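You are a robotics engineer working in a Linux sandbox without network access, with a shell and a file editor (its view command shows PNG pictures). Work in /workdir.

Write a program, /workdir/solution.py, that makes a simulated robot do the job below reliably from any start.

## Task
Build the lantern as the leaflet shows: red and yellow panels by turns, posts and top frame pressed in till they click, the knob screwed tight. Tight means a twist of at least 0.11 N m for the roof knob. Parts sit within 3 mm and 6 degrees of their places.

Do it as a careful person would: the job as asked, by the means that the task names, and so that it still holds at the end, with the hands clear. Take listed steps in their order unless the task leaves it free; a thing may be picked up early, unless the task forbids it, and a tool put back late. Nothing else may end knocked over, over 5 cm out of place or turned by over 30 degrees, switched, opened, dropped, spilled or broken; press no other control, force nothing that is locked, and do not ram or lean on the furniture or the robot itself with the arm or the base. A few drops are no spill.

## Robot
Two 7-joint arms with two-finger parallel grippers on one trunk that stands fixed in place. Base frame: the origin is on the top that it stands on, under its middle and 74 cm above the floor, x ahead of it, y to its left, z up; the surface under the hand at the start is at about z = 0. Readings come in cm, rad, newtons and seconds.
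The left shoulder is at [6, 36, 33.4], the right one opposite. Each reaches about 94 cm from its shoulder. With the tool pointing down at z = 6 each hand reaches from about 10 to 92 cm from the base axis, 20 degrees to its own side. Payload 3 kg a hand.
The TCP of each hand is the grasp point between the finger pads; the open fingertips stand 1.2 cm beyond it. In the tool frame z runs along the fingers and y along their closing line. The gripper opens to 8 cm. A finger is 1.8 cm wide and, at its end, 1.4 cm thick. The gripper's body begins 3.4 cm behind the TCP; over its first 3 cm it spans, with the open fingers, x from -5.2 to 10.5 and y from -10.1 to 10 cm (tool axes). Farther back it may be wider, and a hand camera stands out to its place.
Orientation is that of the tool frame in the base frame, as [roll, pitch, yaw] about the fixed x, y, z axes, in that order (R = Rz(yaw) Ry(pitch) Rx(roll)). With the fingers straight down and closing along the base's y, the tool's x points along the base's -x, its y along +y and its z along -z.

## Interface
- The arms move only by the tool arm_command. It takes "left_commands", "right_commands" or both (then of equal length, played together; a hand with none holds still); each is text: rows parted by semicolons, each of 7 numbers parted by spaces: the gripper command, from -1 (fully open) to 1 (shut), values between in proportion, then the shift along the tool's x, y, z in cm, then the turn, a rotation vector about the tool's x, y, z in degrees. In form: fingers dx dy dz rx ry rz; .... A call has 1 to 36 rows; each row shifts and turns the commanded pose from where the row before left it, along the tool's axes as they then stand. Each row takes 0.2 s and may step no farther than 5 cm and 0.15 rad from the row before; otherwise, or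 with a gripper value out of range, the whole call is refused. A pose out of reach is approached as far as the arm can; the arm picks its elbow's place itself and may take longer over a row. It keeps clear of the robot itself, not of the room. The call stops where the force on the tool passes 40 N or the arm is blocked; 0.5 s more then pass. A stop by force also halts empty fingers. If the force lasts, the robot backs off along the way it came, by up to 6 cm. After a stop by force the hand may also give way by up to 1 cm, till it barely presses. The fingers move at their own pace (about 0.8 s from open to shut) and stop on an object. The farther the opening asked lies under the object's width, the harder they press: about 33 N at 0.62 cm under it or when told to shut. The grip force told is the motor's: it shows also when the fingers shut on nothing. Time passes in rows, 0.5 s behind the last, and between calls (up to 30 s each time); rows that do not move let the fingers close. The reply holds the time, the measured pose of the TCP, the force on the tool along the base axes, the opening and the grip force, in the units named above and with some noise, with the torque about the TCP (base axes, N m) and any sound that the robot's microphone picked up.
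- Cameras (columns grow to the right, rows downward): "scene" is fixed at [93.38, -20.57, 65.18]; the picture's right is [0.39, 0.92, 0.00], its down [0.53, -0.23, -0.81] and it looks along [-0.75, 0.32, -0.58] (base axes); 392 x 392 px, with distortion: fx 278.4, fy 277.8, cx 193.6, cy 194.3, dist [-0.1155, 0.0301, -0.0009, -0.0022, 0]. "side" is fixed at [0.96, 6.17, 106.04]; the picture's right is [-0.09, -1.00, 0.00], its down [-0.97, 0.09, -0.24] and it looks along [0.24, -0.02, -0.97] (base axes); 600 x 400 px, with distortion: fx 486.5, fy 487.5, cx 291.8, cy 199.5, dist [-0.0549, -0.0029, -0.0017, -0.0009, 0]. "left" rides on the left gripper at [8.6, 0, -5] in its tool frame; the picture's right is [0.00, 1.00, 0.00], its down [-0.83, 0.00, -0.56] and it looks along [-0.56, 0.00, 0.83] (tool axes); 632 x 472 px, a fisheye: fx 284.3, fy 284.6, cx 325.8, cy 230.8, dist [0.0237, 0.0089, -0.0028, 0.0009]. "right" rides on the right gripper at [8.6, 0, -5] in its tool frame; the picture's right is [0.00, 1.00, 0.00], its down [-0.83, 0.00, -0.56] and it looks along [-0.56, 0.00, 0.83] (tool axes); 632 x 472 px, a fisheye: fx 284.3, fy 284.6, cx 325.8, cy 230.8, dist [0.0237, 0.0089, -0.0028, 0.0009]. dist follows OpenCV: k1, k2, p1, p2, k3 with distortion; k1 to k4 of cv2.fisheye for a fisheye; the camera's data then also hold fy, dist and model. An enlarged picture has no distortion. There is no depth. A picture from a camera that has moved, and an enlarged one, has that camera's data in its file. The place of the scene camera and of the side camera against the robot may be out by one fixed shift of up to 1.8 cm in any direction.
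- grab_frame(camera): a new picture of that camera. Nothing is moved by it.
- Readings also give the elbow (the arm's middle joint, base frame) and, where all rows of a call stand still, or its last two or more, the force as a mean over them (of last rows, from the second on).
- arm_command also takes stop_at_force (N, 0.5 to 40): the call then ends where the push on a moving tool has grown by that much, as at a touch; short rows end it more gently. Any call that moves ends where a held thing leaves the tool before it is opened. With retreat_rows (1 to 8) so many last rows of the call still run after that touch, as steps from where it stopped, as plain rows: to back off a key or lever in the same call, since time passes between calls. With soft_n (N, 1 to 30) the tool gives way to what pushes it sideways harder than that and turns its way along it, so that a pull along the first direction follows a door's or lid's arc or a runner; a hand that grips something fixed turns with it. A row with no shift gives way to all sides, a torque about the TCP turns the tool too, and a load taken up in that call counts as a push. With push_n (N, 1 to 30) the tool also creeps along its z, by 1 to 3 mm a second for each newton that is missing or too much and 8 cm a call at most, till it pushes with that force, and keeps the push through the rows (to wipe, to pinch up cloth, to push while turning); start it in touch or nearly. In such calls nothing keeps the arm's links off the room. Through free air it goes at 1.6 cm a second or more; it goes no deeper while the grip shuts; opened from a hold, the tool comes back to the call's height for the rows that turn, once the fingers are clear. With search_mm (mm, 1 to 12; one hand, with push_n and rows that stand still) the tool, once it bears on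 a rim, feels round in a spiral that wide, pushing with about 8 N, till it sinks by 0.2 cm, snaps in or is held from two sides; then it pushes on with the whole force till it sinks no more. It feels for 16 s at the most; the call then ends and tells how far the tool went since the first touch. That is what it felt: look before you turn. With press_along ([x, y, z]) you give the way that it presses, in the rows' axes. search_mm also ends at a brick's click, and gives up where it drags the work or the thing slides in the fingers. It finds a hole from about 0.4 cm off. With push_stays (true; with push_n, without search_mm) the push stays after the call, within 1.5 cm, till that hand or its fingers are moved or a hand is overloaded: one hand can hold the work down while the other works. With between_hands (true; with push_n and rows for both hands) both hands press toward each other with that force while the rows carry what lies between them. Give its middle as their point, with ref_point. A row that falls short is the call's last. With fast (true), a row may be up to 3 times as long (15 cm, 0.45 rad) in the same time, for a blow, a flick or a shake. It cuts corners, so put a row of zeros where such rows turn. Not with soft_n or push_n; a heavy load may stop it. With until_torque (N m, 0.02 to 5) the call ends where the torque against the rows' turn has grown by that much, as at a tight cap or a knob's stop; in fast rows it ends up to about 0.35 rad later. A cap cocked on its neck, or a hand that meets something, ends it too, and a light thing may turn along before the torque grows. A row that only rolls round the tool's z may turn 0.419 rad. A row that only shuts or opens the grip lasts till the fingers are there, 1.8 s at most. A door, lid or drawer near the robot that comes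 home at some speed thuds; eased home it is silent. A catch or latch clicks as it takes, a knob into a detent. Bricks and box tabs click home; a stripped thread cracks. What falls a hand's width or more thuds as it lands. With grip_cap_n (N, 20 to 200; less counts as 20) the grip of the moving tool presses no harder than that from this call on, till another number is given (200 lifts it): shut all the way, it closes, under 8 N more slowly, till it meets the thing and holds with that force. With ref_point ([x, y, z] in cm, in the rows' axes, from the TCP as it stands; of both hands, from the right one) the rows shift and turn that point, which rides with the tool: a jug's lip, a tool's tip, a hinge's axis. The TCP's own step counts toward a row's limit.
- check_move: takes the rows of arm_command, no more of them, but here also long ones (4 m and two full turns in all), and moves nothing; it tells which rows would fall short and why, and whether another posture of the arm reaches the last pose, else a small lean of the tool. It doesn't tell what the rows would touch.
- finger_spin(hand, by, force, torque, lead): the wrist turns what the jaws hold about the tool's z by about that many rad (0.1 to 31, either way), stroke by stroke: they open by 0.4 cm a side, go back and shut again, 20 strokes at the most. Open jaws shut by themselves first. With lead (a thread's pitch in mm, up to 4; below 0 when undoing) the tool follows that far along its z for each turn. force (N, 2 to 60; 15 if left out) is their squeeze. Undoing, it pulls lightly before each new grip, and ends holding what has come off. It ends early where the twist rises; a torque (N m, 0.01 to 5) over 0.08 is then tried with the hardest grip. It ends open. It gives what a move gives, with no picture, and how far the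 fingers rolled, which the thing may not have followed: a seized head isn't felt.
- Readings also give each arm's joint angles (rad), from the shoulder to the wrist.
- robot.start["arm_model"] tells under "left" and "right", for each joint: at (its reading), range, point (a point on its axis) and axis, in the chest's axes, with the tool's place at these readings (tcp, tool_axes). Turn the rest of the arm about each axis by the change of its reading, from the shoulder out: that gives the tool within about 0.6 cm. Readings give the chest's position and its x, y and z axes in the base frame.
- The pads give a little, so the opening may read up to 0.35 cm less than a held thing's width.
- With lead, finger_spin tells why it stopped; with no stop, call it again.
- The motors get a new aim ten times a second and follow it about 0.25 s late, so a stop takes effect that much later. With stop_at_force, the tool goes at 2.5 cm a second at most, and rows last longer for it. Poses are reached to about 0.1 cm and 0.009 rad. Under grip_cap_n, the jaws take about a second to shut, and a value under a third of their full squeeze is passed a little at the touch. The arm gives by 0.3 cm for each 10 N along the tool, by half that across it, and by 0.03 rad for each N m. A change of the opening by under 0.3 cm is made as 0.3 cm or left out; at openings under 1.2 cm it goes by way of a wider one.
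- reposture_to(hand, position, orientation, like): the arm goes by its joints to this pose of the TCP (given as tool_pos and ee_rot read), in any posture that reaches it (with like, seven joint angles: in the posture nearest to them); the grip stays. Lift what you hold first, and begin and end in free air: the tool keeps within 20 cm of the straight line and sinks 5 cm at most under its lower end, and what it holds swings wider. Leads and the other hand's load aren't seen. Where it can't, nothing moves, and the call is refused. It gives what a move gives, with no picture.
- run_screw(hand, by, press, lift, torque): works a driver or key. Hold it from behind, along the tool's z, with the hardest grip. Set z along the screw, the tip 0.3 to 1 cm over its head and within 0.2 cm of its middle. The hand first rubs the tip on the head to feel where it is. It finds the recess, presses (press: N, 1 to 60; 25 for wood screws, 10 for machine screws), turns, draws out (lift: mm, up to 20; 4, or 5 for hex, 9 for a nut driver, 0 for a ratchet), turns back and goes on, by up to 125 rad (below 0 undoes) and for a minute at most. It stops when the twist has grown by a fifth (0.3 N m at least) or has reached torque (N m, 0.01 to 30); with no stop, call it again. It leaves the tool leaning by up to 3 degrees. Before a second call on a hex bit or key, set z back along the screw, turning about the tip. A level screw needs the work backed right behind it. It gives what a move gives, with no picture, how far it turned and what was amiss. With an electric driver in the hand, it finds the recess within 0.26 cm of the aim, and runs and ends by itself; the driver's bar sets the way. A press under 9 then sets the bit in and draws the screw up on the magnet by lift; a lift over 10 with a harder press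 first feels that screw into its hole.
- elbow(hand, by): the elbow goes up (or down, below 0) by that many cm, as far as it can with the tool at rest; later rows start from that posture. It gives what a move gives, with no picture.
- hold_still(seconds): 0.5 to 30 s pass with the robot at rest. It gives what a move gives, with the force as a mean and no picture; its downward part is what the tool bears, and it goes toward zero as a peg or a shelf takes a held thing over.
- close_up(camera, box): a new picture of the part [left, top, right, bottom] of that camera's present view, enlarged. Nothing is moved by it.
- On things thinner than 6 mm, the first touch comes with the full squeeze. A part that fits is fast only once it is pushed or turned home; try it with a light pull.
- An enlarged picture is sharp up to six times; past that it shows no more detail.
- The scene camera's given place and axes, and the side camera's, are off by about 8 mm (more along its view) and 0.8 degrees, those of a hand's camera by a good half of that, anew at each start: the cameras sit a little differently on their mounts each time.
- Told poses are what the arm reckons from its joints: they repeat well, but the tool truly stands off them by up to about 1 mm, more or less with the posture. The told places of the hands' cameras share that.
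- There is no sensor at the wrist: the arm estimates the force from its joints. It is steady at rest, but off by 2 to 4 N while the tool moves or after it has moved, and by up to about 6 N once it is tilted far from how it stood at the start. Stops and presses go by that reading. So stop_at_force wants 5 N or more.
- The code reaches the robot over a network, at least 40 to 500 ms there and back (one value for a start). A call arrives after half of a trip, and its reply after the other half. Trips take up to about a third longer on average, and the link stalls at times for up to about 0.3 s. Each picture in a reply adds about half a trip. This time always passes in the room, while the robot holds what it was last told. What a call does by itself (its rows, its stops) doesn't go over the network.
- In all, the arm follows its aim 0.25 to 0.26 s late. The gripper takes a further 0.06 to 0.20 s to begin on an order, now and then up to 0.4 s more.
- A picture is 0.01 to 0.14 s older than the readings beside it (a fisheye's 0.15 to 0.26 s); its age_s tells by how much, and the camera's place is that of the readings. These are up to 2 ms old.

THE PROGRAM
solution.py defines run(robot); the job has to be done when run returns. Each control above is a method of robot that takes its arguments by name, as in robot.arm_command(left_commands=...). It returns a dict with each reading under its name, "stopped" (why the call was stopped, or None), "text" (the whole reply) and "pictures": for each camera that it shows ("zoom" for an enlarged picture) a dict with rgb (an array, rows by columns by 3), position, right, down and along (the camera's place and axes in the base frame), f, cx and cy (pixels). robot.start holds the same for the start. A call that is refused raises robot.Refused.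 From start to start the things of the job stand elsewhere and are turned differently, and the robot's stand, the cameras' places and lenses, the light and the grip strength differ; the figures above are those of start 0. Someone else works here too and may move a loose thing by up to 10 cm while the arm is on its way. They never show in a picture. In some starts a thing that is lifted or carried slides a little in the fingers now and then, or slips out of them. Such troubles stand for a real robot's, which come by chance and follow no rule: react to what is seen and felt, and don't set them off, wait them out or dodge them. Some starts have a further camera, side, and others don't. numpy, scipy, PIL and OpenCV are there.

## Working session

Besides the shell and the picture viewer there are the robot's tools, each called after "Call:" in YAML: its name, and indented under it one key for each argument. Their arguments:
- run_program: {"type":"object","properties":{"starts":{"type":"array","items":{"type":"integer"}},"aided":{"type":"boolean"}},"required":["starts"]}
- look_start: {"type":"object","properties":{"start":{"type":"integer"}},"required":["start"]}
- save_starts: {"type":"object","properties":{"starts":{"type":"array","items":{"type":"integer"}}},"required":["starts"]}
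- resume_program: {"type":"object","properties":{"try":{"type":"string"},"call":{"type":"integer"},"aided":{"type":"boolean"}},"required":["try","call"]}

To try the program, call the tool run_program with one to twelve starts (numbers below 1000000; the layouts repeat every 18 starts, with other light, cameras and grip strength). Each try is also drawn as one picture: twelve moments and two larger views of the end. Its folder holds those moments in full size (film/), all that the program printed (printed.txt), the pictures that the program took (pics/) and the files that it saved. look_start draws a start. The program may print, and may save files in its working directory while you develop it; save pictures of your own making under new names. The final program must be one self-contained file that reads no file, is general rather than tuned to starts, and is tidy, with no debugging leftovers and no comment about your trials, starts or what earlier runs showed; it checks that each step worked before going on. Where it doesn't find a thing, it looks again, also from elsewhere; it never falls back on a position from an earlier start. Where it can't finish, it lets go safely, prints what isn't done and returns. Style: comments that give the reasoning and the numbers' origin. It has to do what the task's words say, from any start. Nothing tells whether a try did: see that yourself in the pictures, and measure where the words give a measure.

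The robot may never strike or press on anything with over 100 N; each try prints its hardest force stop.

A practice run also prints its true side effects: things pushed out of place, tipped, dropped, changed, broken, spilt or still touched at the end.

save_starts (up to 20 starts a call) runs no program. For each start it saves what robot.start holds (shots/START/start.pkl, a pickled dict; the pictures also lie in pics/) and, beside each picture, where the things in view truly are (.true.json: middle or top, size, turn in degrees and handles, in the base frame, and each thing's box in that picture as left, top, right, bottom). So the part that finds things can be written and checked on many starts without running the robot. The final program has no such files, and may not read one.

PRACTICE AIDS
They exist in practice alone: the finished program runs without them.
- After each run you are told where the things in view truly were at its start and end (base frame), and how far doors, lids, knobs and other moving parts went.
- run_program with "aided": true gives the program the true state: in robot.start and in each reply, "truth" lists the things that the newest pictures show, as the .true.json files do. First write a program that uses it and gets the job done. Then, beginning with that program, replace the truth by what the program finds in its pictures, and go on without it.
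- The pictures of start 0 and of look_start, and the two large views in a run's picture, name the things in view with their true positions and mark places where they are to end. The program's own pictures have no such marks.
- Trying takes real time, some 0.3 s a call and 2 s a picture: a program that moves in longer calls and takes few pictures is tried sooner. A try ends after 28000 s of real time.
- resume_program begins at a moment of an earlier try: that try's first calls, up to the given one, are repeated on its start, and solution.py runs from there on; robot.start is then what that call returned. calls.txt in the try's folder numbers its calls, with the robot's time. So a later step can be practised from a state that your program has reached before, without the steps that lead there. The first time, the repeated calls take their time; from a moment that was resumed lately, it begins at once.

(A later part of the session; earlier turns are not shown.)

```bash
cd /workdir; sed -n 44,62p src/3_kinds.py; cat src/4_finding.py
```

```text
# How a part goes home: how far it sinks from the first touch, the height above its seat from which
# it is aimed, the push (N), and whether it clicks.
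Fitting = namedtuple("Fitting", "depth hover force clicks")


def grips(heights, width, spins=ALL_ROUND, cost=0.0):
    """The first height is the best. Higher ones hold less deep, but keep the hand farther from what is below."""
    return [Grip(shift(0, 0, height), width, spins, cost + np.clip(2 * (height - heights[0]), 0, 3)
                 + 0.3 * max(0, heights[0] - height)) for height in heights]


class Kind:
    """marks: (colour, +1 or -1, points) where a colour should or should not show.
    colours: all that it shows, so that no other thing is found in it.
    rests: the poses in which it can lie on a flat top. period: its symmetry about z (0: round).
    twins: turns that leave its colours where they are, so that only its edges tell them apart.
    spare_grips: further places to take it once it has fallen."""
    colours = ("red", "brown", "gold", "amber", "straw")

# ------------------------------------------------------------------------------------------------
# Finding things by their colours
# ------------------------------------------------------------------------------------------------

SEEN = 0.3          # colour score; true finds reach 0.35 to 0.9


def chroma(rgb):
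    """Log ratios of red and blue to green, which light and shade leave alone."""
    return np.log(rgb[..., ::2] / rgb[..., 1:2])


def table_chroma(views):
    """The bare table's colour, against which a camera's colour cast is taken out. It is the
    commonest colour in front of the robot, at the table's height."""
    spots, found = lattice(np.arange(5, 60, 2), np.arange(-60, 61, 2), [0]), []
    for view in views:
        pixels = view.project(spots)
        found.append(chroma(sample(view.rgb, pixels[None])[0][view.usable(pixels)]))
    found = np.vstack(found)
    peers = [(length(found - colour) < 0.04).sum() * (colour[0] > colour[1]) for colour in found[::5]]
    typical = found[::5][np.argmax(peers)]
    return np.median(found[length(found - typical) < 0.08], axis=0)


def colour_maps(view, table):
    """For each colour a picture that runs from -1 (surely not) over 1 (it) to 2 (vividly it). The
    limits lie halfway between the measured colours of the parts, relative to the table's."""
    red, blue = np.moveaxis(chroma(view.rgb) - table.astype(np.float32), -1, 0)
    cool = blue - red
    maps = {"blue": (cool - 0.42) / 0.12,
            "red": (red - 0.45) / 0.12,
            "brown": (0.13 - np.hypot(red - 0.25, blue + 0.16)) / 0.06,
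            "gold": np.minimum(-blue - 0.33, 0.55 - red) / 0.1,
            "amber": (-blue - 0.14) / 0.08,
            "straw": (0.11 - np.hypot(red - 0.06, blue + 0.18)) / 0.05,
            "pale": np.minimum((cool - 0.05) / 0.04, (0.4 - cool) / 0.1)}
    rows, columns = np.indices(red.shape)
    usable = view.usable(np.dstack([columns, rows])) & ~covered(view, view.blockers)
    return {name: np.clip(value, -1, 2) * usable for name, value in maps.items()}


def covered(view, spheres):
    """The part of the picture that the spheres cover."""
    mask = np.zeros(view.rgb.shape[:2], np.uint8)
    rays = spheres[:, :3] - view.eye
    near = (unit(rays) @ view.pose[:3, 2] > 0.1) & (length(rays) > spheres[:, 3])
    radii = view.picture["f"] * (spheres[:, 3] + 0.4) / length(rays)
    for pixel, radius in zip(view.project(spheres[near, :3]), radii[near]):
        cv2.circle(mask, (int(pixel[0]), int(pixel[1])), int(1.1 * radius) + 1, 1, -1)
    return mask > 0


def around(point, radius=13):
    """The area in which a thing is sought first: it may have been moved by 10 cm."""
    return [(middle - radius, middle + radius) for middle in point[:2]]


class Search:
    """Scores poses of one kind against the colours in some views.

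    Where a known thing covers the picture nothing speaks against a pose, since the thing may hide
    it. Only a vivid colour speaks for it there, and none that the thing has itself."""

    def __init__(self, kind, views, known):
        self.kind, self.marks, self.layers = kind, kind.marks, []
        for view in views:
            maps = {colour: np.minimum(view.colours[colour], 1) for colour, _, _ in kind.marks}
            pieces = [(other, covered(view, moved_balls(pose, other.spheres)))
                      for thing in known if thing.kind is not TRAY for other, pose in thing.pieces]
            for colour, image in maps.items():
                for other, mask in sorted(pieces, key=lambda piece: colour in piece[0].colours):
                    image[mask] = np.maximum(view.colours[colour][mask] - 1, 0) * (colour not in other.colours)
            self.layers.append((view, maps))

    def agreements(self, poses):
        """For each group of marks, how well the views bear it out at each pose: from -1 to 1."""
        trusts = [np.minimum(1, 40 / length(poses[:, :3, 3] - view.eye)) ** 2 * self.kind.facing(poses, view.eye)
                  for view, _ in self.layers]
        for colour, sign, points in self.marks:
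            marks, total, weight = apply(poses, points), 0, 0.1
            for (view, maps), trust in zip(self.layers, trusts):
                value = sample(maps[colour], view.project(marks))
                total = total + trust * sign * value.mean(1)
                weight = weight + trust * (0.25 + 0.75 * (value != 0).mean(1))
            yield total / weight

    def scores(self, poses):
        """About 1 for a pose that all views confirm; 0 or less where there is nothing."""
        groups = list(self.agreements(poses.astype(np.float32)))
        # Bare table meets every "should not", so the worst group of marks counts for half.
        return (np.min(groups, axis=0) + np.mean(groups, axis=0)) / 2

    def refine(self, poses, sigma, rounds=7, brood=500):
        """The best pose near the given ones, by a random search that narrows, and its score."""
        for k in range(rounds):
            parents = poses[RANDOM.integers(len(poses), size=brood)]
            steps = RANDOM.normal(size=(brood, 6)) * sigma * 0.7 ** k
            children = parents.copy()
            children[:, :3, :3] = Rotation.from_rotvec(steps[:, 3:]).as_matrix() @ parents[:, :3, :3]
            children[:, :3, 3] += steps[:, :3] + (parents - children)[:, :3, :3] @ self.kind.middle
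            poses = np.vstack([poses, children])
            scores = self.scores(poses)
            poses = poses[np.argsort(-scores)[:10]]
        return poses[0], scores.max()

    def seeds(self, spots, rests, yaws=None):
        """For each rest pose in each direction: the 20 best of all spots for it, and their scores."""
        for rest in rests:
            period = self.kind.period if abs(rest[2, 2]) > 0.9 else 360
            for yaw in yaws or np.arange(0, max(period, 1), 15):
                poses = np.repeat([turn("z", yaw) @ self.kind.centred(rest)], len(spots), 0)
                poses[:, :3, 3] += spots
                scores = self.scores(poses)
                top = np.argsort(-scores)[:20]
                yield poses[top], scores[top]

    def best(self, spots, rests, yaws=None):
        poses, scores = map(np.concatenate, zip(*self.seeds(spots, rests, yaws)))
        size = np.ptp(self.kind.spheres[:, :2], axis=0).max()
        return self.refine(poses[np.argsort(-scores)[:20]], spread(0.4 + 0.03 * size, 0, 0, 8))


def patch_near(view, image, point, radius):
    """Pixels along the border of the main patches of a colour round a point, and their area in cm2."""
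    scale, centre = view.picture["f"] / length(point - view.eye), view.project(point)
    mask = cv2.morphologyEx((image > 0.2).astype(np.uint8), cv2.MORPH_OPEN, np.ones((3, 3)))
    borders = [border[:, 0] for border in cv2.findContours(mask, cv2.RETR_EXTERNAL, cv2.CHAIN_APPROX_NONE)[0]]
    areas = np.array([cv2.contourArea(border) / scale ** 2 * (length(border.mean(0) - centre) < radius * scale)
                      for border in borders] + [0])
    main = np.flatnonzero(areas > max(0.15, 0.2 * areas.max()))
    if not len(main):
        return None, 0
    border = np.vstack([borders[k] for k in main])
    return border[np.linspace(0, len(border) - 1, 24).astype(int)], areas[main].sum()


class CloseSearch(Search):
    """A search for a part whose place is roughly known, but which may lie anyhow.

    From some sides the marks beside a small part lie in front of it. So these are left out, and a
    pose has to account for the part's whole patch of colour instead."""

    def __init__(self, thing, views, table):
        kind = thing.kind
        super().__init__(kind, views, [other for other in table.things if other is not thing])
        self.table, self.guess = table, apply(thing.pose, kind.marks[0][2]).mean(0)
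        radius = 2 + 0.6 * np.ptp(kind.marks[0][2], axis=0).max()
        patches = [(view, *patch_near(view, maps[kind.marks[0][0]], self.guess, radius)) for view, maps in self.layers]
        largest = max(area for _, _, area in patches)
        self.borders = [(view, border) for view, border, area in patches if area > 0.15 * largest and kind.small]
        if self.borders:
            self.marks = kind.marks[:1]

    def agreements(self, poses):
        yield from super().agreements(poses)
        centres, misses = apply(poses, self.kind.spheres[:, :3]), []
        for view, border in self.borders:
            apart = cdist(view.project(centres).reshape(-1, 2), border).reshape(len(poses), -1, len(border))
            apart *= (length(centres - view.eye) / view.picture["f"])[..., None]
            misses.append(np.clip((apart - self.kind.spheres[:, 3:]).min(1), 0, 1.5).mean(1))
        if misses:
            yield 1 - 3 * np.mean(misses, axis=0)

    def askew(self, anchor):
        """The best poses that differ from one another, however turned: a part may lean on another thing."""
        poses = np.tile(np.eye(4), (3000, 1, 1))
        poses[:, :3, :3] = Rotation.random(len(poses), random_state=RANDOM).as_matrix()
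        poses[:, :3, 3] = anchor - apply(poses, self.marks[0][2]).mean(1)
        poses = poses[np.argsort(-self.scores(poses))]
        for _ in range(4):
            yield self.refine(poses[:1], spread(0.6, 0.6, 10, 10), 9, 200)
            alike = poses[:, :3, 2] @ poses[0, :3, 2] > 0.9
            poses = poses[~(alike & (np.abs(poses[:, :3, 1] @ poses[0, :3, 1]) > (0.9 if self.kind.period else -1)))]

    def candidates(self):
        """Likely poses, the best first, each with how far it may be off. Lying level counts for more."""
        # The anchor is the point in space that shows in the middle of the patches.
        anchor = least_squares(lambda point: np.concatenate(
            [point - self.guess] + [view.project(point) - border.mean(0) for view, border in self.borders]), self.guess).x
        seeds = list(self.seeds(self.table.spots(*around(anchor, 3.5), 0.5), self.kind.rests))
        top = max(scores[0] for _, scores in seeds)
        found = [(*self.refine(poses, spread(0.3, 0, 0, 4), 4, 100), spread(0.3, 0.08, 0.7, 5))
                 for poses, scores in seeds if scores[0] > top - 0.3]
        found += [(pose, score - 0.1, spread(0.4, 0.4, 5, 5)) for pose, score in self.askew(anchor)]
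        found.sort(key=lambda entry: -entry[1])
        return [(pose, sigma) for pose, score, sigma in found[:30] if score > found[0][1] - 0.2]


class Blot(Kind):
    """Just a bit of a kind's colour, at any height: that shows however the part has come to lie."""
    spheres = balls(np.zeros((1, 3)), 0.3)
    rests = [shift(0, 0, height) for height in (1, 2.5, 4, 6, 9, 13)]

    def __init__(self, kind):
        self.marks = [(kind.marks[0][0], 1, circle(0.25, 0, 3))]


class Thing:
    def __init__(self, kind, pose, known=False):
        self.kind, self.pose = kind, pose
        self.known = known          # its pose is known well enough to choose a grip
        self.set_down = 0           # how often it has been set down for a new grip
        self.stuck = 0              # how often no grip could move it
        self.failed = []            # the arms and tool poses with which it went wrong
        self.perch = None           # its place on the lantern, if it fell while over that

    @property
    def spheres(self):
        return moved_balls(self.pose, self.kind.spheres)

    @property
    def pieces(self):
        """The kinds and poses of the parts that it is made of."""
        return [(kind, self.pose @ seat) for kind, seat in getattr(self.kind, "parts", [(self.kind, STANDING)])]

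    @property
    def middle(self):
        return self.spheres[:, :3].mean(0)

    def fell_at(self, point):
        """Guesses that it lies under the point."""
        self.pose = self.kind.rests[:2][-1]
        self.pose = shift(*(point - self.middle)[:2]) @ self.pose

    def found_at(self, pose):
        """Of the upright poses that look alike, it takes the one that is turned the least."""
        if self.kind.period and pose[2, 2] > 0.9:
            turned = heading(pose[:3, 0]) - heading(self.pose[:3, 0])
            pose = pose @ turn("z", wrapped(turned, self.kind.period) - turned)
        self.pose = pose


class Table:
    """What is known to stand on the table."""
    AREA = (-8, 70), (-64, 64)      # as far as the arms can work

    def __init__(self):
        self.things, self.lantern = [], None
        self.stands = {POST: [], RED: [], YELLOW: []}     # the trays' sockets and slots
        self.racks = NO_BALLS                             # their walls, which are 1.6 cm high

    def of(self, kind):
        return [thing for thing in self.things if thing.kind is kind]

    def spheres(self, *without):
        return np.vstack([NO_BALLS] + [thing.spheres for thing in self.things if thing not in without])

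    def floor(self, points):
        """The height of the top under each point: the base, a tray's floor or the table."""
        heights = np.zeros(len(points))
        for tray in self.of(TRAY):
            heights[np.all(np.abs(apply(inverse(tray.pose), points)[:, :2]) < TRAY.half, 1)] = TRAY.floor
        if self.lantern in self.things:
            heights[length(points[:, :2] - self.lantern.pose[:2, 3]) < 6.8] = BASE.top
        return heights

    def spots(self, xs, ys, step):
        points = lattice(np.arange(*xs, step), np.arange(*ys, step), [0])
        return points + self.floor(points)[:, None] * UP

    def search(self, kind, views, *without):
        return Search(kind, views, [thing for thing in self.things if thing not in without])

    def find(self, kind, views, area=AREA, rests=None, yaws=None, without=()):
        """The likeliest pose of a thing of this kind, and its score."""
        step = np.clip(np.ptp(kind.marks[0][2], axis=0).max() / 7, 0.5 if kind is CANDLE else 0.9, 2.5)
        spots = self.spots(*area, step) * [1, 1, not isinstance(kind, (Tray, Lantern))]
        return self.search(kind, views, *without).best(spots, rests or kind.rests, yaws)

    def seek(self, thing, views, area):
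        """Moves the thing's pose to where it shows best; returns whether it shows well enough."""
        pose, score = self.find(thing.kind, views, area, without=[thing])
        note("seek", thing.kind.name, describe(pose), score)  #DEV
        if thing.kind.small and score < 0.45:
            blot, strength = self.find(Blot(thing.kind), views, area, without=[thing])
            note("  blot", describe(blot), strength)  #DEV
            if strength > 0.55:
                marks = apply(pose, thing.kind.marks[0][2])
                pose, score = shift(*(blot[:3, 3] - marks.mean(0))) @ pose, strength
        if score > SEEN:
            thing.found_at(pose)
        return score > SEEN

    def read_racks(self, views):
        """Each tray has a row of six places, 4.2 cm apart, along one of its long sides."""
        def rows(offset):
            return [np.array([tray.pose @ shift(4.2 * (k - 2.5), side * offset, TRAY.floor) @ turn("z", 90)
                              for k in range(6)]) for tray in self.of(TRAY) for side in (-1, 1)]

        search = self.search(POST, views)
        sockets = max(rows(10.75), key=lambda row: search.scores(row).sum())
        self.things += [Thing(POST, pose, known=True) for pose in sockets]
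        searches = self.search(RED, views), self.search(YELLOW, views)
        slots = max(rows(9.75), key=lambda row: np.maximum(*(s.scores(row) for s in searches)).sum())
        # Only a panel's top shows past its neighbours, and only where it is seen from the side.
        votes, tops = np.zeros(6), apply(slots, lattice([-1.4, -0.7, 0.7, 1.4], [0], [8.5, 9.2, 9.9]))
        for view in views:
            sight = tops.mean(1) - view.eye
            facing = np.abs(unit(sight) @ slots[0][:3, 1]) * (40 / length(sight)) ** 2
            redness = np.minimum(view.colours["red"], 1) - np.minimum(view.colours["straw"], 1)
            votes += facing * sample(redness, view.project(tops)).mean(1)
        self.things += [Thing(RED if vote > np.median(votes) else YELLOW, pose, known=True)
                        for pose, vote in zip(slots, votes)]
        self.racks = balls(np.vstack([*apply(sockets, UP[None]), *apply(slots, SLOT.spheres[:, :3])]), 0.7)
        slots = list(slots)
        self.stands = {POST: list(sockets), RED: slots, YELLOW: slots}

    def is_stand(self, kind, pose):
        """Whether a part with this pose stands in a socket or slot of a tray."""
        return pose[2, 2] > 0.97 and any(length(stand[:3, 3] - pose[:3, 3]) < 1.2 for stand in self.stands.get(kind, ()))

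    def racked(self, thing):
        return self.is_stand(thing.kind, thing.pose)

    def remember_stand(self, thing):
        """A part measured in its rack shows exactly where that socket or slot is."""
        stands = self.stands[thing.kind]
        mouth = apply(thing.pose, 1.5 * UP[None])[0]
        nearest = np.argmin([length(stand[:3, 3] - mouth) for stand in stands])
        stands[nearest] = shift(*mouth[:2], thing.pose[2, 3]) @ turn("z", heading(thing.pose[:3, 0]))
```

```bash
cd /workdir; cat src/5_arm.py; sed -n 1,248p src/7_job.py | head -0
```

```text
# ------------------------------------------------------------------------------------------------
# The hand's shape, and the arms
# ------------------------------------------------------------------------------------------------

OPEN = 8.0
SHOULDER_HEIGHT = 33.4
# The robot's fixed parts: the two arm pedestals with their shoulders, and the mast with its foot
# and bracket.
PEDESTALS = np.vstack([balls(lattice([6], [-36, 36], np.arange(3, 36, 4)), 8.0), balls(lattice([1], [-36, 36], [3, 8]), 8.0),
                       balls(lattice([6], [-36, 36], [SHOULDER_HEIGHT - 2]), 12.1)])
MAST = np.vstack([balls(lattice([0], [0], [2, 3]), 5.6), balls(lattice([0], [0], [7]), 3.5),
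                  balls(lattice(np.arange(-9, 3, 1.5), [-1.5, 1.5], [10]), 2.0),
                  balls(np.linspace([-2.4, 0, 12], [-9.3, 1.3, 60], 25), 3.0)])


def downward(yaw, pitch=0.0):
    """Fingers down and camera toward -x, then pitched so that the camera rises, then yawed."""
    return turn("z", yaw) @ turn("y", 180 + pitch)


def hand_boxes(width):
    """The hand as boxes in the tool frame: rows of middle and half size."""
    inner = width / 2
    spans = [(-1.7, 1.7, -10.2, 10.2, -5.0, -3.4), (-2.3, 2.3, -10.2, 10.2, -10.3, -5.0),      # palm
             (-5.2, -2.3, -1.7, 1.7, -8.5, -4.5), (2.3, 7.5, -1.5, 1.5, -10.3, -6.5),          # bracket
             (7.5, 11.0, -1.5, 1.5, -8.5, -4.4), (-4.4, 4.4, -4.4, 4.4, -18.0, -10.3)]         # camera, flange
    for near, far, low, high in ((0.0, 1.4, -0.9, 1.2), (0.1, 2.0, -2.0, -0.9), (0.3, 2.6, -3.4, -2.0)):
        spans += [(-0.9, 0.9, inner + near, inner + far, low, high),
                  (-0.9, 0.9, -inner - far, -inner - near, low, high)]
    spans = np.array(spans, np.float32)
    return (spans[:, ::2] + spans[:, 1::2]) / 2, (spans[:, 1::2] - spans[:, ::2]) / 2


def finger_spheres(width):
    return np.array([[x, side * (width / 2 + out), z, 0.7] for side in (-1, 1) for x in (-0.35, 0.35)
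                     for out, z in ((0.7, 0.6), (0.7, -0.3), (1.2, -1.2), (1.7, -2.1), (1.9, -3.0))])


def hand_gaps(tools, width, spheres):
    """For each tool pose the least distance from the hand to the spheres; at most 10."""
    gaps = np.full(len(tools), 10.0)
    for k in range(0, len(tools), 50):
        batch = tools[k:k + 50]
        near = spheres[(length(spheres[:, None, :3] - batch[:, :3, 3]).min(1) < 22 + spheres[:, 3])]
        if len(near):
            local = apply(inverse(batch), near[:, :3]).astype(np.float32)
            for middle, half in zip(*hand_boxes(width)):
                outside = np.maximum(np.abs(local - middle) - half, 0)
                gaps[k:k + 50] = np.minimum(gaps[k:k + 50], (np.sqrt(np.einsum("ijk,ijk->ij", outside, outside))
                                                             - near[:, 3]).min(1))
    return gaps


def pedestal_room(tools):
    """How much nearer to its pedestals the robot would let the hand come. check_move shows that it
    keeps the palm 14.5 cm from their axes, and the camera 12.7 cm."""
    points = apply(tools, np.array([[0, -6, -5.1], [0, 0, -5.1], [0, 6, -5.1], [8.6, 0, -7.1]]))
    distances = np.hypot(points[..., 0] - 6, np.abs(points[..., 1]) - 36)
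    return (np.where(points[..., 2] < 50, distances, 30) - [14.5, 14.5, 14.5, 12.7]).min(1)


def lowest(tools, width):
    """The height of the hand's lowest point."""
    middles, halves = hand_boxes(width)
    return (apply(tools, middles)[..., 2] - np.abs(tools[:, 2, :3]) @ halves.T).min(1)


def sphere_gap(these, those):
    if not len(these) or not len(those):
        return np.inf
    return (cdist(these[:, :3], those[:, :3]) - these[:, 3:] - those[:, 3]).min()


def raised(pose, height):
    return shift(0, 0, height) @ pose


def backed(tool, distance):
    """The tool pose drawn back, halfway between straight up and along its fingers."""
    return shift(*distance * unit(UP - tool[:3, 2])) @ tool


def rows_through(poses, fingers):
    """The command rows that lead through the poses."""
    steps = [step_between(np.eye(4), inverse(a) @ b) for a, b in zip(poses, poses[1:])]
    return [" ".join(f"{v:.4f}" for v in (fingers, *step[:3], *np.degrees(step[3:]))) for step in steps]


class Link:
    """The line to the robot. It keeps the newest readings and counts the clicks heard."""

    def __init__(self, robot):
        self.robot, self.readings, self.clicks = robot, dict(robot.start), 0

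    def call(self, control, **arguments):
        reply = getattr(self.robot, control)(**arguments)
        self.readings.update(reply)
        self.count = getattr(self, "count", 0) + 1; watch(control, arguments, reply)  #DEV
        if control != "check_move" and (reply["stopped"] or "heard" in reply["text"] or "reach" in reply["text"]): note("   !", self.count, control, [r[:110] for r in reply["text"].splitlines() if r.startswith(("stopped", "heard")) or "reach" in r])  #DEV
        self.clicks += any(row.startswith("heard") and ("snap" in row or "click" in row)
                           for row in reply["text"].splitlines())
        return reply


class Arm:
    # Ranges (rad) of the joints that limit this job: shoulder lift, elbow, wrist pitch and roll.
    LIFT, ELBOW, PITCH, ROLL = 1.728, (0.105, 3.037), (-0.576, 3.124), (-3.648, 2.077)

    def __init__(self, link, name):
        self.link, self.name = link, name
        self.side = 1 if name == "left" else -1
        self.shoulder = np.array([6.0, 36.0 * self.side, SHOULDER_HEIGHT])
        self.fingers = -1.0
        self.way_back = []      # the poses by which it came into a tight place, last first
        self.mount, self.table = np.zeros(6), None
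        self.lens = View(link.robot.start["pictures"][name], self.mount)
        self.camera = inverse(self.pose) @ self.lens.told

    def reading(self, name):
        return np.array(self.link.readings[f"{self.name}_{name}"], float)

    @property
    def pose(self):
        pose = shift(*self.reading("tool_pos"))
        pose[:3, :3] = Rotation.from_euler("xyz", self.reading("ee_rot")).as_matrix()
        return pose

    @property
    def width(self):
        return float(self.reading("gripper_width"))

    @property
    def shut(self):
        return self.fingers == 1

    # ---- kinematics; the link lengths are those of robot.start["arm_model"]

    @property
    def spheres(self):
        """The arm as it stands, from the shoulder to the fingers."""
        flange = self.pose @ shift(0, 0, -20.7)
        wrist = flange @ turn("z", self.side * np.degrees(self.reading("joint angles")[6])) @ shift(8.8)
        bones = [self.shoulder, self.reading("elbow"), wrist[:3, 3], flange[:3, 3], apply(self.pose, -12 * UP[None])[0]]
        palm = apply(self.pose, np.vstack([lattice([0], [-8, -4, 0, 4, 8], [-6.5]), [[9, 0, -6.5], [0, 0, -2]]]))
        return np.vstack([balls(np.linspace(a, b, 6), 6.0) for a, b in zip(bones, bones[1:])]
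                         + [balls(palm, 3.0), moved_balls(self.pose, finger_spheres(self.width))])

    def postures(self, tools):
        """The easiest posture for each tool pose: its strain (infinite if there is none), the
        wrist's roll, and points along the wrist and forearm. With the roll given, the other joints
        follow in closed form, so all rolls are tried."""
        rolls = np.linspace(*self.ROLL, 67)[1:-1]
        wrists = tools[:, None] @ np.array([shift(0, 0, -20.7) @ turn("z", self.side * np.degrees(roll)) @ shift(8.8)
                                            for roll in rolls])
        axes, centres = wrists[..., :3, :3], wrists[..., :3, 3]
        x, y, z = np.einsum("nkij,nki->jnk", axes, self.shoulder - centres)
        upper, fore = np.hypot(8.25, 31.6), np.hypot(8.25, 38.4)
        with np.errstate(invalid="ignore"):
            elbow = (np.arctan(8.25 / 31.6) + np.arctan(8.25 / 38.4)
                     + np.arccos((x * x + y * y + z * z - upper ** 2 - fore ** 2) / (2 * upper * fore)))
            out = 8.25 * (1 - np.cos(elbow)) + 31.6 * np.sin(elbow)
            back = -8.25 * np.sin(elbow) - 31.6 * np.cos(elbow) - 38.4
            twist = -np.arcsin(y / out)
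        pitch = (np.arctan2(out * np.cos(twist), back) - np.arctan2(x, z) + 1.5) % (2 * np.pi) - 1.5
        across = 8.25 * np.cos(twist)
        local = np.stack([across * np.cos(pitch) + 38.4 * np.sin(pitch), -8.25 * np.sin(twist),
                          across * np.sin(pitch) - 38.4 * np.cos(pitch)], -1)
        elbows = centres + np.einsum("nkij,nkj->nki", axes, local)
        rise = (elbows[..., 2] - SHOULDER_HEIGHT) / upper
        spare = np.minimum.reduce([self.ELBOW[1] - elbow, elbow - 0.6, pitch - self.PITCH[0], self.PITCH[1] - pitch,
                                   np.broadcast_to(np.minimum(rolls - self.ROLL[0], self.ROLL[1] - rolls), x.shape),
                                   rise + 0.1])
        strain = 3 * np.clip(1 - spare / 0.4, 0, 1) ** 2 + 0.4 * twist ** 2 + 0.6 * (1 - rise)
        strain = np.where(spare > 0, strain, np.inf)
        best = np.arange(len(tools)), np.argmin(strain, 1)
        wrist, flange = centres[best], apply(tools, -20.7 * UP[None])[:, 0]
        links = [flange, (flange + wrist) / 2] + [wrist + part * (elbows[best] - wrist) for part in (0, 0.15, 0.3, 0.5)]
        return strain[best], rolls[best[1]], np.nan_to_num(np.stack(links, 1))

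    def attitude(self, pose, roll):
        """The pose as position, lean and yaw. The yaw counts on past a half turn as the wrist's roll
        does, so that going straight between two attitudes never crosses the roll's end stop."""
        axis = np.cross(-UP, pose[:3, 2])
        lean = unit(axis) * np.radians(angle_between(-UP, pose[:3, 2]))
        yaw = heading(Rotation.from_rotvec(-lean).apply(-pose[:3, 0]))
        expected = heading(pose[:3, 3] - self.shoulder) + self.side * np.degrees(roll)
        return np.r_[pose[:3, 3], lean, expected + wrapped(yaw - expected)]

    def swing(self, start, goal, roll=None):
        """Poses from start to goal, turning the way round that the wrist allows."""
        rolls = self.postures(np.array([start, goal]))[1]
        first, last = self.attitude(start, rolls[0] if roll is None else roll), self.attitude(goal, rolls[1])
        steps = 1 + int(max(abs(last[6] - first[6]) / 40, np.degrees(length(last[3:6] - first[3:6])) / 25))
        return [nudged(downward(key[6]), key[:6]) for key in np.linspace(first, last, steps + 1)[1:]]

    # ---- moving

    def reaches(self, path):
        """Asks the robot, whose own reckoning of its joints and its body has the last word."""
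        try:
            rows = ";".join(rows_through([self.pose, *path], self.fingers))
            return "fall short" not in self.link.call("check_move", **{f"{self.name}_commands": rows})["text"]
        except self.link.robot.Refused:
            return False

    def follow(self, path, **options):
        """Goes through the poses; returns why it ended early, or None. The rows start from the
        measured pose, so each move also takes out the error that the one before left."""
        rows = rows_through(subdivided([self.pose, *path], 4.5, 7.5), self.fingers)
        for k in range(0, len(rows), 36):
            reply = self.link.call("arm_command", **{f"{self.name}_commands": ";".join(rows[k:k + 36])}, **options)
            if reply["stopped"] or "out of reach" in reply["text"]:
                return reply["stopped"] or "out of reach"
        return None

    def roll_room(self):
        """How far the wrist can still roll clockwise, in degrees, keeping 40 from its end stop."""
        roll = self.reading("joint angles")[6]
        return np.degrees(roll - self.ROLL[0] if self.side > 0 else self.ROLL[1] - roll) - 40

    def roll(self, degrees, pace=22, pause=0, **options):
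        """Rolls round the tool's axis by `pace` degrees a row, after a pause of so many rows.
        Returns how far the hand has turned clockwise, and whether it was stopped."""
        count, start = 1 + int(abs(degrees) / pace), heading(self.pose[:3, 0])
        rows = [f"{self.fingers:.4f} 0 0 0 0 0 {angle:.4f}" for angle in [0] * pause + [degrees / count] * count]
        reply = self.link.call("arm_command", **{f"{self.name}_commands": ";".join(rows)}, **options)
        return degrees / 2 + wrapped(start - heading(self.pose[:3, 0]) - degrees / 2), bool(reply["stopped"])

    def snatch(self, distance):
        """Draws the hand back along its fingers in a single fast row."""
        row = f"{self.fingers:.4f} 0 0 {-distance:.4f} 0 0 0"
        self.link.call("arm_command", **{f"{self.name}_commands": row}, fast=True)

    def is_at(self, pose):
        error = step_between(self.pose, pose)
        return length(error[:3]) < 1.5 and length(error[3:]) < 0.1

    def settle(self, pose, within=0.035):
        """Joint friction leaves a move up to 0.1 cm aside. That repeats when the hand comes down
        the same way again, so it can be taken out, and stays out as the hand goes on down."""
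        for _ in range(4):
            error = step_between(self.pose, pose)
            note("    settle", error)  #DEV
            if length(error[:2]) < within and length(error[3:]) < 0.006:
                break
            self.follow([raised(pose, 1.0), pose])

    @property
    def twisted(self):
        """Passing near its own shoulder, the arm swings its elbow out sideways and leaves it there."""
        return abs(self.reading("joint angles")[2]) > 0.6

    def reposture(self, pose):
        """Goes to the pose by the joints, ending with the elbow up. The hand has to be high in free air."""
        facing = -self.side * np.radians(heading(pose[:3, 3] - self.shoulder))
        like = [facing, 0.0, 0.0, 2.3, 0.0, 1.0, self.postures(pose[None])[1][0]]
        try:
            self.link.call("reposture_to", hand=self.name, position=[float(v) for v in pose[:3, 3]],
                           orientation=[float(v) for v in Rotation.from_matrix(pose[:3, :3]).as_euler("xyz")],
                           like=[float(v) for v in like])
        except self.link.robot.Refused as refusal:
            print(f"The {self.name} arm keeps its posture: {refusal}")

    def rest(self):
        """A picture is up to 0.26 s older than its readings, so the arm must have come to rest."""
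        self.link.call("hold_still", seconds=0.5)

    def set_width(self, width):
        self.fingers = 1 - width / 4
        self.follow([self.pose])

    # ---- looking

    def picture(self, reply, name, blockers):
        view = View(reply["pictures"][name], self.mount)
        self.link.pictures = getattr(self.link, "pictures", 0) + 1; view.number, view.truth, view.tool = self.link.pictures, reply.get("truth"), self.pose  #DEV
        view.blockers = np.vstack([moved_balls(self.pose, finger_spheres(self.width)), blockers])
        view.palm = (self.pose @ turn("y", -68))[:3, 0]     # it begins 70 degrees from the fingers' direction
        return view

    def glance(self, blockers=NO_BALLS):
        return self.picture(self.link.call("grab_frame", camera=self.name), self.name, blockers)

    def zoom(self, points, blockers=NO_BALLS):
        """An enlarged picture that holds the points. It shows at most 50 px to the cm, as the
        models are true only to about 0.03 cm, and at most the sixfold size (a box of 105 px)."""
        local = apply(inverse(self.pose @ self.camera @ nudged(np.eye(4), self.mount)), points)
        pixels, size = self.lens.pixels(local), np.array(self.lens.rgb.shape[1::-1])
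        low, high = np.clip(pixels.min(0), 0, size), np.clip(pixels.max(0), 0, size)
        finest = size[0] / 2 * self.lens.picture["f"] / length(local.mean(0)) / 50
        half = np.clip(max((high - low).max() / 2 + 15, finest), 53, 190)
        middle = np.clip((low + high) / 2, half, size - half)
        box = [int(v) for v in (*(middle - half), *(middle + half))]
        return self.picture(self.link.call("close_up", camera=self.name, box=box), "zoom", blockers)
```

```bash
cd /workdir; sed -n 1,248p src/6_planner.py; sed -n 275,322p src/6_planner.py
```

```text
# ------------------------------------------------------------------------------------------------
# Choosing arms, grips and routes
# ------------------------------------------------------------------------------------------------

class Unfinished(Exception):
    """The job can't go on."""


class Setback(Exception):
    """A step went wrong, and is to be tried again after a new look."""


# One way to move a part: the arm, the tool's pose at the pick, the part's pose in the tool frame,
# the part's width and the jaws' opening, the part's pose at the goal, and its seat on the base
# (None if it is only set down).
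Way = namedtuple("Way", "arm tool hold width opening goal seat")

LOOK_DISTANCE = 7.0     # a part is measured from this far before its grip
RUN_UP = 10.0           # from this far back along its fingers, a hand that nudges a panel can rise past the roof
FINGER_ROOM = 0.6       # beside the part, for each open finger
CRUISE = 26.0           # at this height a held post passes over the standing ones, and the fingers over the knob


def in_the_open(pose):
    """Whether the hand is clear of the pedestals however it turns."""
    return pose[0, 3] > 28 or abs(pose[1, 3]) > 62


def crowding(gap, least, ample):
    """A cost that is 0 with an ample gap, rises to 3 at the least allowed, and is infinite below."""
    return np.where(gap < least, np.inf, 3 * np.clip((ample - gap) / (ample - least), 0, 1) ** 2)


def unlikeness(one, other):
    """How far two tool poses are apart, in rad and dm."""
    return length(step_between(one, other) * [0.1, 0.1, 0.1, 1, 1, 1])


def squared(pose):
    """A lying round part's pose, spun about its own axis till its y is level."""
    if abs(pose[2, 2]) > 0.9:
        return pose
    level = unit(np.cross(UP, pose[:3, 2]))
    out = pose.copy()
    out[:3, :2] = np.c_[np.cross(level, pose[:3, 2]), level]
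    return out


class Planner:
    def __init__(self, arms, table):
        self.arms, self.table = arms, table
        self.busy = set(arms)       # the arms that aren't parked

    def obstacles(self, *without):
        """Things that have been seen only from afar may stand 0.5 cm off."""
        return np.vstack([MAST, self.table.racks] + [thing.spheres + [0, 0, 0, 0.5 * (not thing.known)]
                                                     for thing in self.table.things if thing not in without])

    def costs(self, arm, tools, width, obstacles):
        """How awkward each tool pose is; infinite where it can't be taken."""
        costs = np.full(len(tools), np.inf)
        keep = np.flatnonzero((tools[:, 2, 2] < 0.1)
                              & (lowest(tools, width) > self.table.floor(tools[:, :3, 3]) - 0.03))
        if not len(keep):
            return costs
        strain, _, links = arm.postures(tools[keep])
        # The robot keeps its wrists about 18 cm from its pedestals' axes.
        clear = cdist(links[:, :3].reshape(-1, 3), PEDESTALS[:, :3]).reshape(len(keep), -1).min(1)
        strain += 3 * np.clip((23 - clear) / 6, 0, 1.6) ** 2
        strain += crowding(pedestal_room(tools[keep]), -0.2, 2.5) + crowding(hand_gaps(tools[keep], width, PEDESTALS), 0.3, 1.5)
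        strain += 0.04 * np.maximum(0, length(tools[keep, :2, 3] - arm.shoulder[:2]) - 45)
        keep, links, strain = (values[np.isfinite(strain)] for values in (keep, links, strain))
        if not len(keep):
            return costs
        tall = obstacles[obstacles[:, 2] > 4]
        room = (cdist(links.reshape(-1, 3), tall[:, :3]) - tall[:, 3]).min(1).reshape(len(keep), -1)
        room = np.minimum(room, links[..., 2] - 1.5).min(1) - 6.0       # the links' radius
        lean = np.arccos(np.clip(-tools[keep, 2, 2], -1, 1))
        costs[keep] = (strain + 1.0 * lean ** 2 + 1.0 * lean + crowding(room, 0.0, 5.0)
                       + crowding(hand_gaps(tools[keep], width, obstacles), 0.15, 1.3))
        return costs

    # ---- routes. A load is a (thing, way) pair, or None for an empty hand.

    def room_along(self, poses, load):
        """The least gap on a path for the hand and for its load."""
        poses = subdivided(poses, 3, 10)
        thing, way = load or (None, None)
        obstacles = np.vstack([self.obstacles(thing), PEDESTALS])
        gaps = [hand_gaps(poses, way.width if load else OPEN, obstacles).min(), pedestal_room(poses).min() + 2]
        if load:
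            gaps += [sphere_gap(moved_balls(pose @ way.hold, thing.kind.spheres), obstacles) for pose in poses]
        return min(gaps)

    def ways_out(self, arm, pose, height, load=None):
        """Paths from the pose up and out into the open, where the hand is free to turn; the
        roomiest first. Beside a pedestal the hand may have to rise only a little, or to back off
        along its fingers, so as to pass under the shoulder. And a wrist that rises past its own
        shoulder folds the elbow up to its stop, unless the flange keeps 33 cm from it."""
        paths, flange = [], -20.7 * pose[:3, 2]
        for rise, back in ((height, 0), (11, 0), (3, 9), (7, 0), (3, 0), (3, 4), (0, 4), (0, 0))[:6 if load else 8]:
            lifted = raised(pose, np.clip(height - pose[2, 3], 0, rise))
            clear = lifted @ shift(0, 0, -back)
            x, y, z = clear[:3, 3]
            y = arm.side * np.clip(arm.side * y, -18, 66)
            unfolded = arm.shoulder[0] - flange[0] + np.sqrt(max(0, 33 ** 2 - (y + flange[1] - arm.shoulder[1]) ** 2))
            outside = clear.copy()
            outside[:3, 3] = min(52, max(x, 32, unfolded * (height >= CRUISE))), y, max(z, height)
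            paths.append([lifted, clear, outside] if back else [lifted, outside])
            if height < CRUISE or in_the_open(pose) and x > unfolded - 3:
                return paths
        rooms = np.array([min(3.0, self.room_along(path, load)) for path in paths])
        return [paths[k] for k in np.argsort(-rooms, kind="stable")[:5] if rooms[k] > min(0.8, rooms.max() - 0.1)]

    def routes(self, arm, start, goal, load=None):
        """Yields routes at the least height that keeps clear of everything on the way across."""
        roll = arm.reading("joint angles")[6] if np.allclose(start, arm.pose) else None

        def through(out, back):
            return [*out, *arm.swing(out[-1], back[-1], roll), *back[-2::-1], goal]

        if load:
            # It is carried low where there is room, so that it doesn't fall far if it slips out.
            thing, way = load
            hang = max(end[2, 3] - apply(end @ way.hold, thing.kind.spheres[:, :3])[:, 2].min() for end in (start, goal))
            for height in (height for height in (hang + 6.5, hang + 11.5) if height < CRUISE):
                path = through(*(self.ways_out(arm, end, height, load)[0] for end in (start, goal)))
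                if self.room_along(path[:-1], load) > 1.5 and np.isfinite(
                        self.costs(arm, subdivided(path[:-1], 6, 20), way.width, self.obstacles(thing))).all():
                    yield path
                    break
        for height in (CRUISE, 32, 40):
            outs, backs = (self.ways_out(arm, end, height, load) for end in (start, goal))
            if self.room_along([outs[0][-1], *arm.swing(outs[0][-1], backs[0][-1], roll)], load) > 2.0:
                break
        for i, j in sorted(np.ndindex(len(outs), len(backs)), key=sum)[:8]:
            yield through(outs[i], backs[j])

    def route(self, arm, goal, load=None):
        """The first route from where the arm stands that the robot confirms, or None."""
        return next((path for path in self.routes(arm, arm.pose, goal, load) if arm.reaches(path)), None)

    def withdraw(self, arm, height=CRUISE, load=None):
        """Takes the hand up into the open; if no other way is free, then back the way it came."""
        for _ in range(4):
            outs = self.ways_out(arm, arm.pose, height, load)
            if arm.way_back and length(arm.way_back[0][:3, 3] - arm.pose[:3, 3]) < 10:
                outs.append(arm.way_back)
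            out = next((out for out in outs if arm.reaches(out)), None)
            if out and not arm.follow(out) or not self.work_loose(arm, load):
                return

    def work_loose(self, arm, load):
        """For an arm that is caught between its own limits: of the short moves in all directions,
        makes the one that gains the most room from the shoulders. Returns whether there was one."""
        def freedom(path):
            points = apply(path[-1], np.outer([0, -20.7], UP))
            return np.hypot(points[:, 0] - 6, np.abs(points[:, 1]) - 36).sum() + 0.5 * points[0, 2]

        start = arm.pose
        paths = [[raised(start, rise), shift(*step) @ raised(start, rise)] for rise in (0, 2.5)
                 for step in np.vstack([circle(size, slope * size, 8) for size in (4, 9) for slope in (-0.5, 0, 0.6)])]
        least = min(0.5, self.room_along([start, start], load) - 0.1)
        for path in sorted(paths, key=freedom, reverse=True)[:60]:
            if path[-1][2, 3] > min(start[2, 3] - 0.1, 12) and self.room_along(path, load) > least and arm.reaches(path):
                note("LOOSE", arm.name, describe(start), describe(path[-1]))  #DEV
                arm.follow(path, stop_at_force=12)
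                return True
        return False

    def untwist(self, arm, load=None):
        """Brings a wandered elbow back up. That swings the hand, so it is done high over the table."""
        self.withdraw(arm, 40, load)
        if arm.pose[2, 3] > 37:
            pose = arm.pose if load else downward(heading(arm.pose[:3, 3] - arm.shoulder))
            pose[:3, 3] = 42, arm.pose[1, 3], 40
            arm.reposture(pose)
        note("UNTWIST", arm.name, describe(arm.pose), arm.reading("joint angles"))  #DEV

    def park(self, arm):
        """Swings the arm out to its own side, where it leaves the whole table to the other."""
        place = shift(14, 76 * arm.side, 38) @ downward(80 * arm.side)
        self.withdraw(arm, 38)
        if arm.pose[2, 3] > 35:
            arm.reposture(place)
        if not arm.is_at(place):
            self.travel(arm, place)
        self.busy.remove(arm)

    def use(self, arm):
        """Parks the other arm, and draws this one out of a tight place. Arms with a load stay."""
        for other in self.arms:
            if other is not arm and other in self.busy and not other.shut:
                self.park(other)
        if arm in self.busy and not arm.shut:
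            if not in_the_open(arm.pose):
                self.withdraw(arm)
            if arm.twisted:
                note("twisted", arm.reading("joint angles"))  #DEV
                self.untwist(arm)

    def travel(self, arm, goal, load=None):
        path = self.route(arm, goal, load)
        stopped = arm.follow(path) if path else "out of reach"
        if stopped == "out of reach":
            note("REPOSTURE", arm.link.readings["text"][:200])  #DEV
            self.untwist(arm, load)
            path = self.route(arm, goal, load)
            stopped = arm.follow(path) if path else stopped
        note("travel", arm.name, describe(goal), step_between(arm.pose, goal), stopped, "via z%.0f" % max(p[2, 3] for p in path or [goal]))  #DEV
        if stopped or not arm.is_at(goal):
            raise Setback(f"the {arm.name} arm didn't get through")
        outside = [k for k, pose in enumerate(path) if in_the_open(pose)]
        arm.way_back = [] if in_the_open(goal) else path[max(outside, default=0):][::-1]

    def go(self, arm, goal):
        self.use(arm)
        self.busy.add(arm)
        self.travel(arm, goal)

    def aside(self, arm, tool, step, held=None):
        """The tool pose moved by the level part of the step or by its opposite, whichever is easier."""
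        sides = np.array([shift(*way * length(step) * unit(step * [1, 1, 0])) @ tool for way in (-1, 1)])
        costs = self.costs(arm, sides, OPEN, self.obstacles(held))
        return sides[np.argmin(np.minimum(costs, 50) + 0.02 * length(sides[:, :3, 3] - arm.shoulder))]

    def lookout(self, thing, way):
        """Where the hand stands to measure the thing: straight before its grip, or beside that
        place if the thing is edge-on or hidden from there."""
        look = backed(way.tool, LOOK_DISTANCE)
        eye = (look @ way.arm.camera)[:3, 3]
        if thing.kind.facing(thing.pose, eye) < 0.5:
            return self.aside(way.arm, look, 5 * thing.pose[:3, 1])
        if hidden(eye, thing.spheres[:, :3], self.table.spheres(thing) + [0, 0, 0, 0.1]).mean() > 0.8:
            return self.aside(way.arm, look, 8 * look[:3, 1])
        return look

    def overlooking(self, arm, tool, rise):
        """A leaning hand's camera looks past what lies under it. So that hand rises, to lift its
        load over the posts, and stands back till the lantern is well within its picture."""
        for back in range(0, 21, 3):
            pose = shift(*(rise * (back > 0) * UP - back * unit(tool[:3, 2] * [1, 1, 0]))) @ tool
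            x, _, z = (inverse(pose) @ self.table.lantern.pose)[:3, 3] - arm.camera[:3, 3]
            if tool[2, 2] < -0.9 or 3 < np.degrees(np.arctan2(-x, z)) < 55:
                break
        return pose

        tools[:, :3, 3] = eyes - tools[:, :3, :3] @ self.arms[0].camera[:3, 3]
        obstacles = np.vstack([self.obstacles(), holder.spheres if holder else NO_BALLS])
        blockers = np.vstack([self.obstacles(thing), PEDESTALS, holder.spheres if holder else NO_BALLS])
        blockers = blockers[length(blockers[:, :3] - thing.middle) < near + 20]
        costs = 12 * np.array([hidden(eye, thing.spheres[:, :3], blockers).mean() for eye in eyes])
        costs += 0.1 * (distances - near) + 10 * (1 - thing.kind.facing(thing.pose, eyes))
        costs += crowding(hand_gaps(tools, OPEN, obstacles), 2.5, 5.0)
        for view in earlier:
            costs += [0.15 * max(0, 40 - angle_between(eye - thing.middle, view.eye - thing.middle)) for eye in eyes]
        if holder:
            costs[holder.side * (thing.middle[1] - tools[:, 1, 3]) < 12] = np.inf
        options = []
        for arm in (arm for arm in self.arms if arm is not holder):
            total = costs + self.costs(arm, tools, OPEN, obstacles) + (arm not in self.busy)
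            options += [(cost, arm, tool) for cost, tool in zip(total, tools)]
        return self.first_reachable(options)[0]

    def go_and_see_lean(self, slot, earlier):
        """Brings a hand camera to a place, other than the earlier ones, from which a panel of the
        finished lantern shows slantwise and under the roof's edge. Returns its arm."""
        lantern, obstacles = self.table.lantern, self.obstacles()
        panel, blockers = lantern.pose @ slot, np.vstack([self.obstacles(lantern), PEDESTALS, self.around(slot)])
        points = apply(panel, lattice([-1.9, 1.9], [0], [2, 4, 6, 8, 10]))
        # The camera may be rolled, and have the panel anywhere from 10 to 40 degrees off the fingers' direction.
        aims = np.array([turn("z", roll) @ turn("y", off) @ shift(*-self.arms[0].camera[:3, 3])
                         for roll in range(0, 360, 30) for off in (10, 40)])
        tools, costs = [], []
        for slant, pitch, distance in lattice([-54, -46, -38, 38, 46, 54], [45, 58, 70, 82], [17, 23, 30]):
            sight = shift(*points.mean(0)) @ downward(heading(-panel[:3, 1]) + slant, pitch) @ shift(0, 0, -distance)
            eye = sight[:3, 3]
            # How far the edges that show move across the picture as the panel leans.
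            plain = length(points[~hidden(eye, points, blockers), 2]) * np.sin(np.radians(abs(slant))) / distance
            tools += list(sight @ aims)
            costs += [2 / (plain + 0.01) + 3 * sum(length(eye - view.eye) < 8 for view in earlier)] * len(aims)
        tools = np.array(tools)
        costs += crowding(hand_gaps(tools, OPEN, obstacles), 1.5, 4.0)
        tools, costs = tools[costs < 20], costs[costs < 20]
        options = []
        for arm in self.arms:
            total = costs + self.costs(arm, tools, OPEN, obstacles) + (arm not in self.busy)
            options += [(cost, arm, tool) for cost, tool in zip(total, tools)]
        return self.first_reachable(options)[0]

    def around(self, slot):
        """The lantern's spheres, but for those of the panel in this slot."""
        return moved_balls(self.table.lantern.pose, self.table.lantern.kind.without(slot).spheres)

    def go_to_nudge(self, slot, lean):
```

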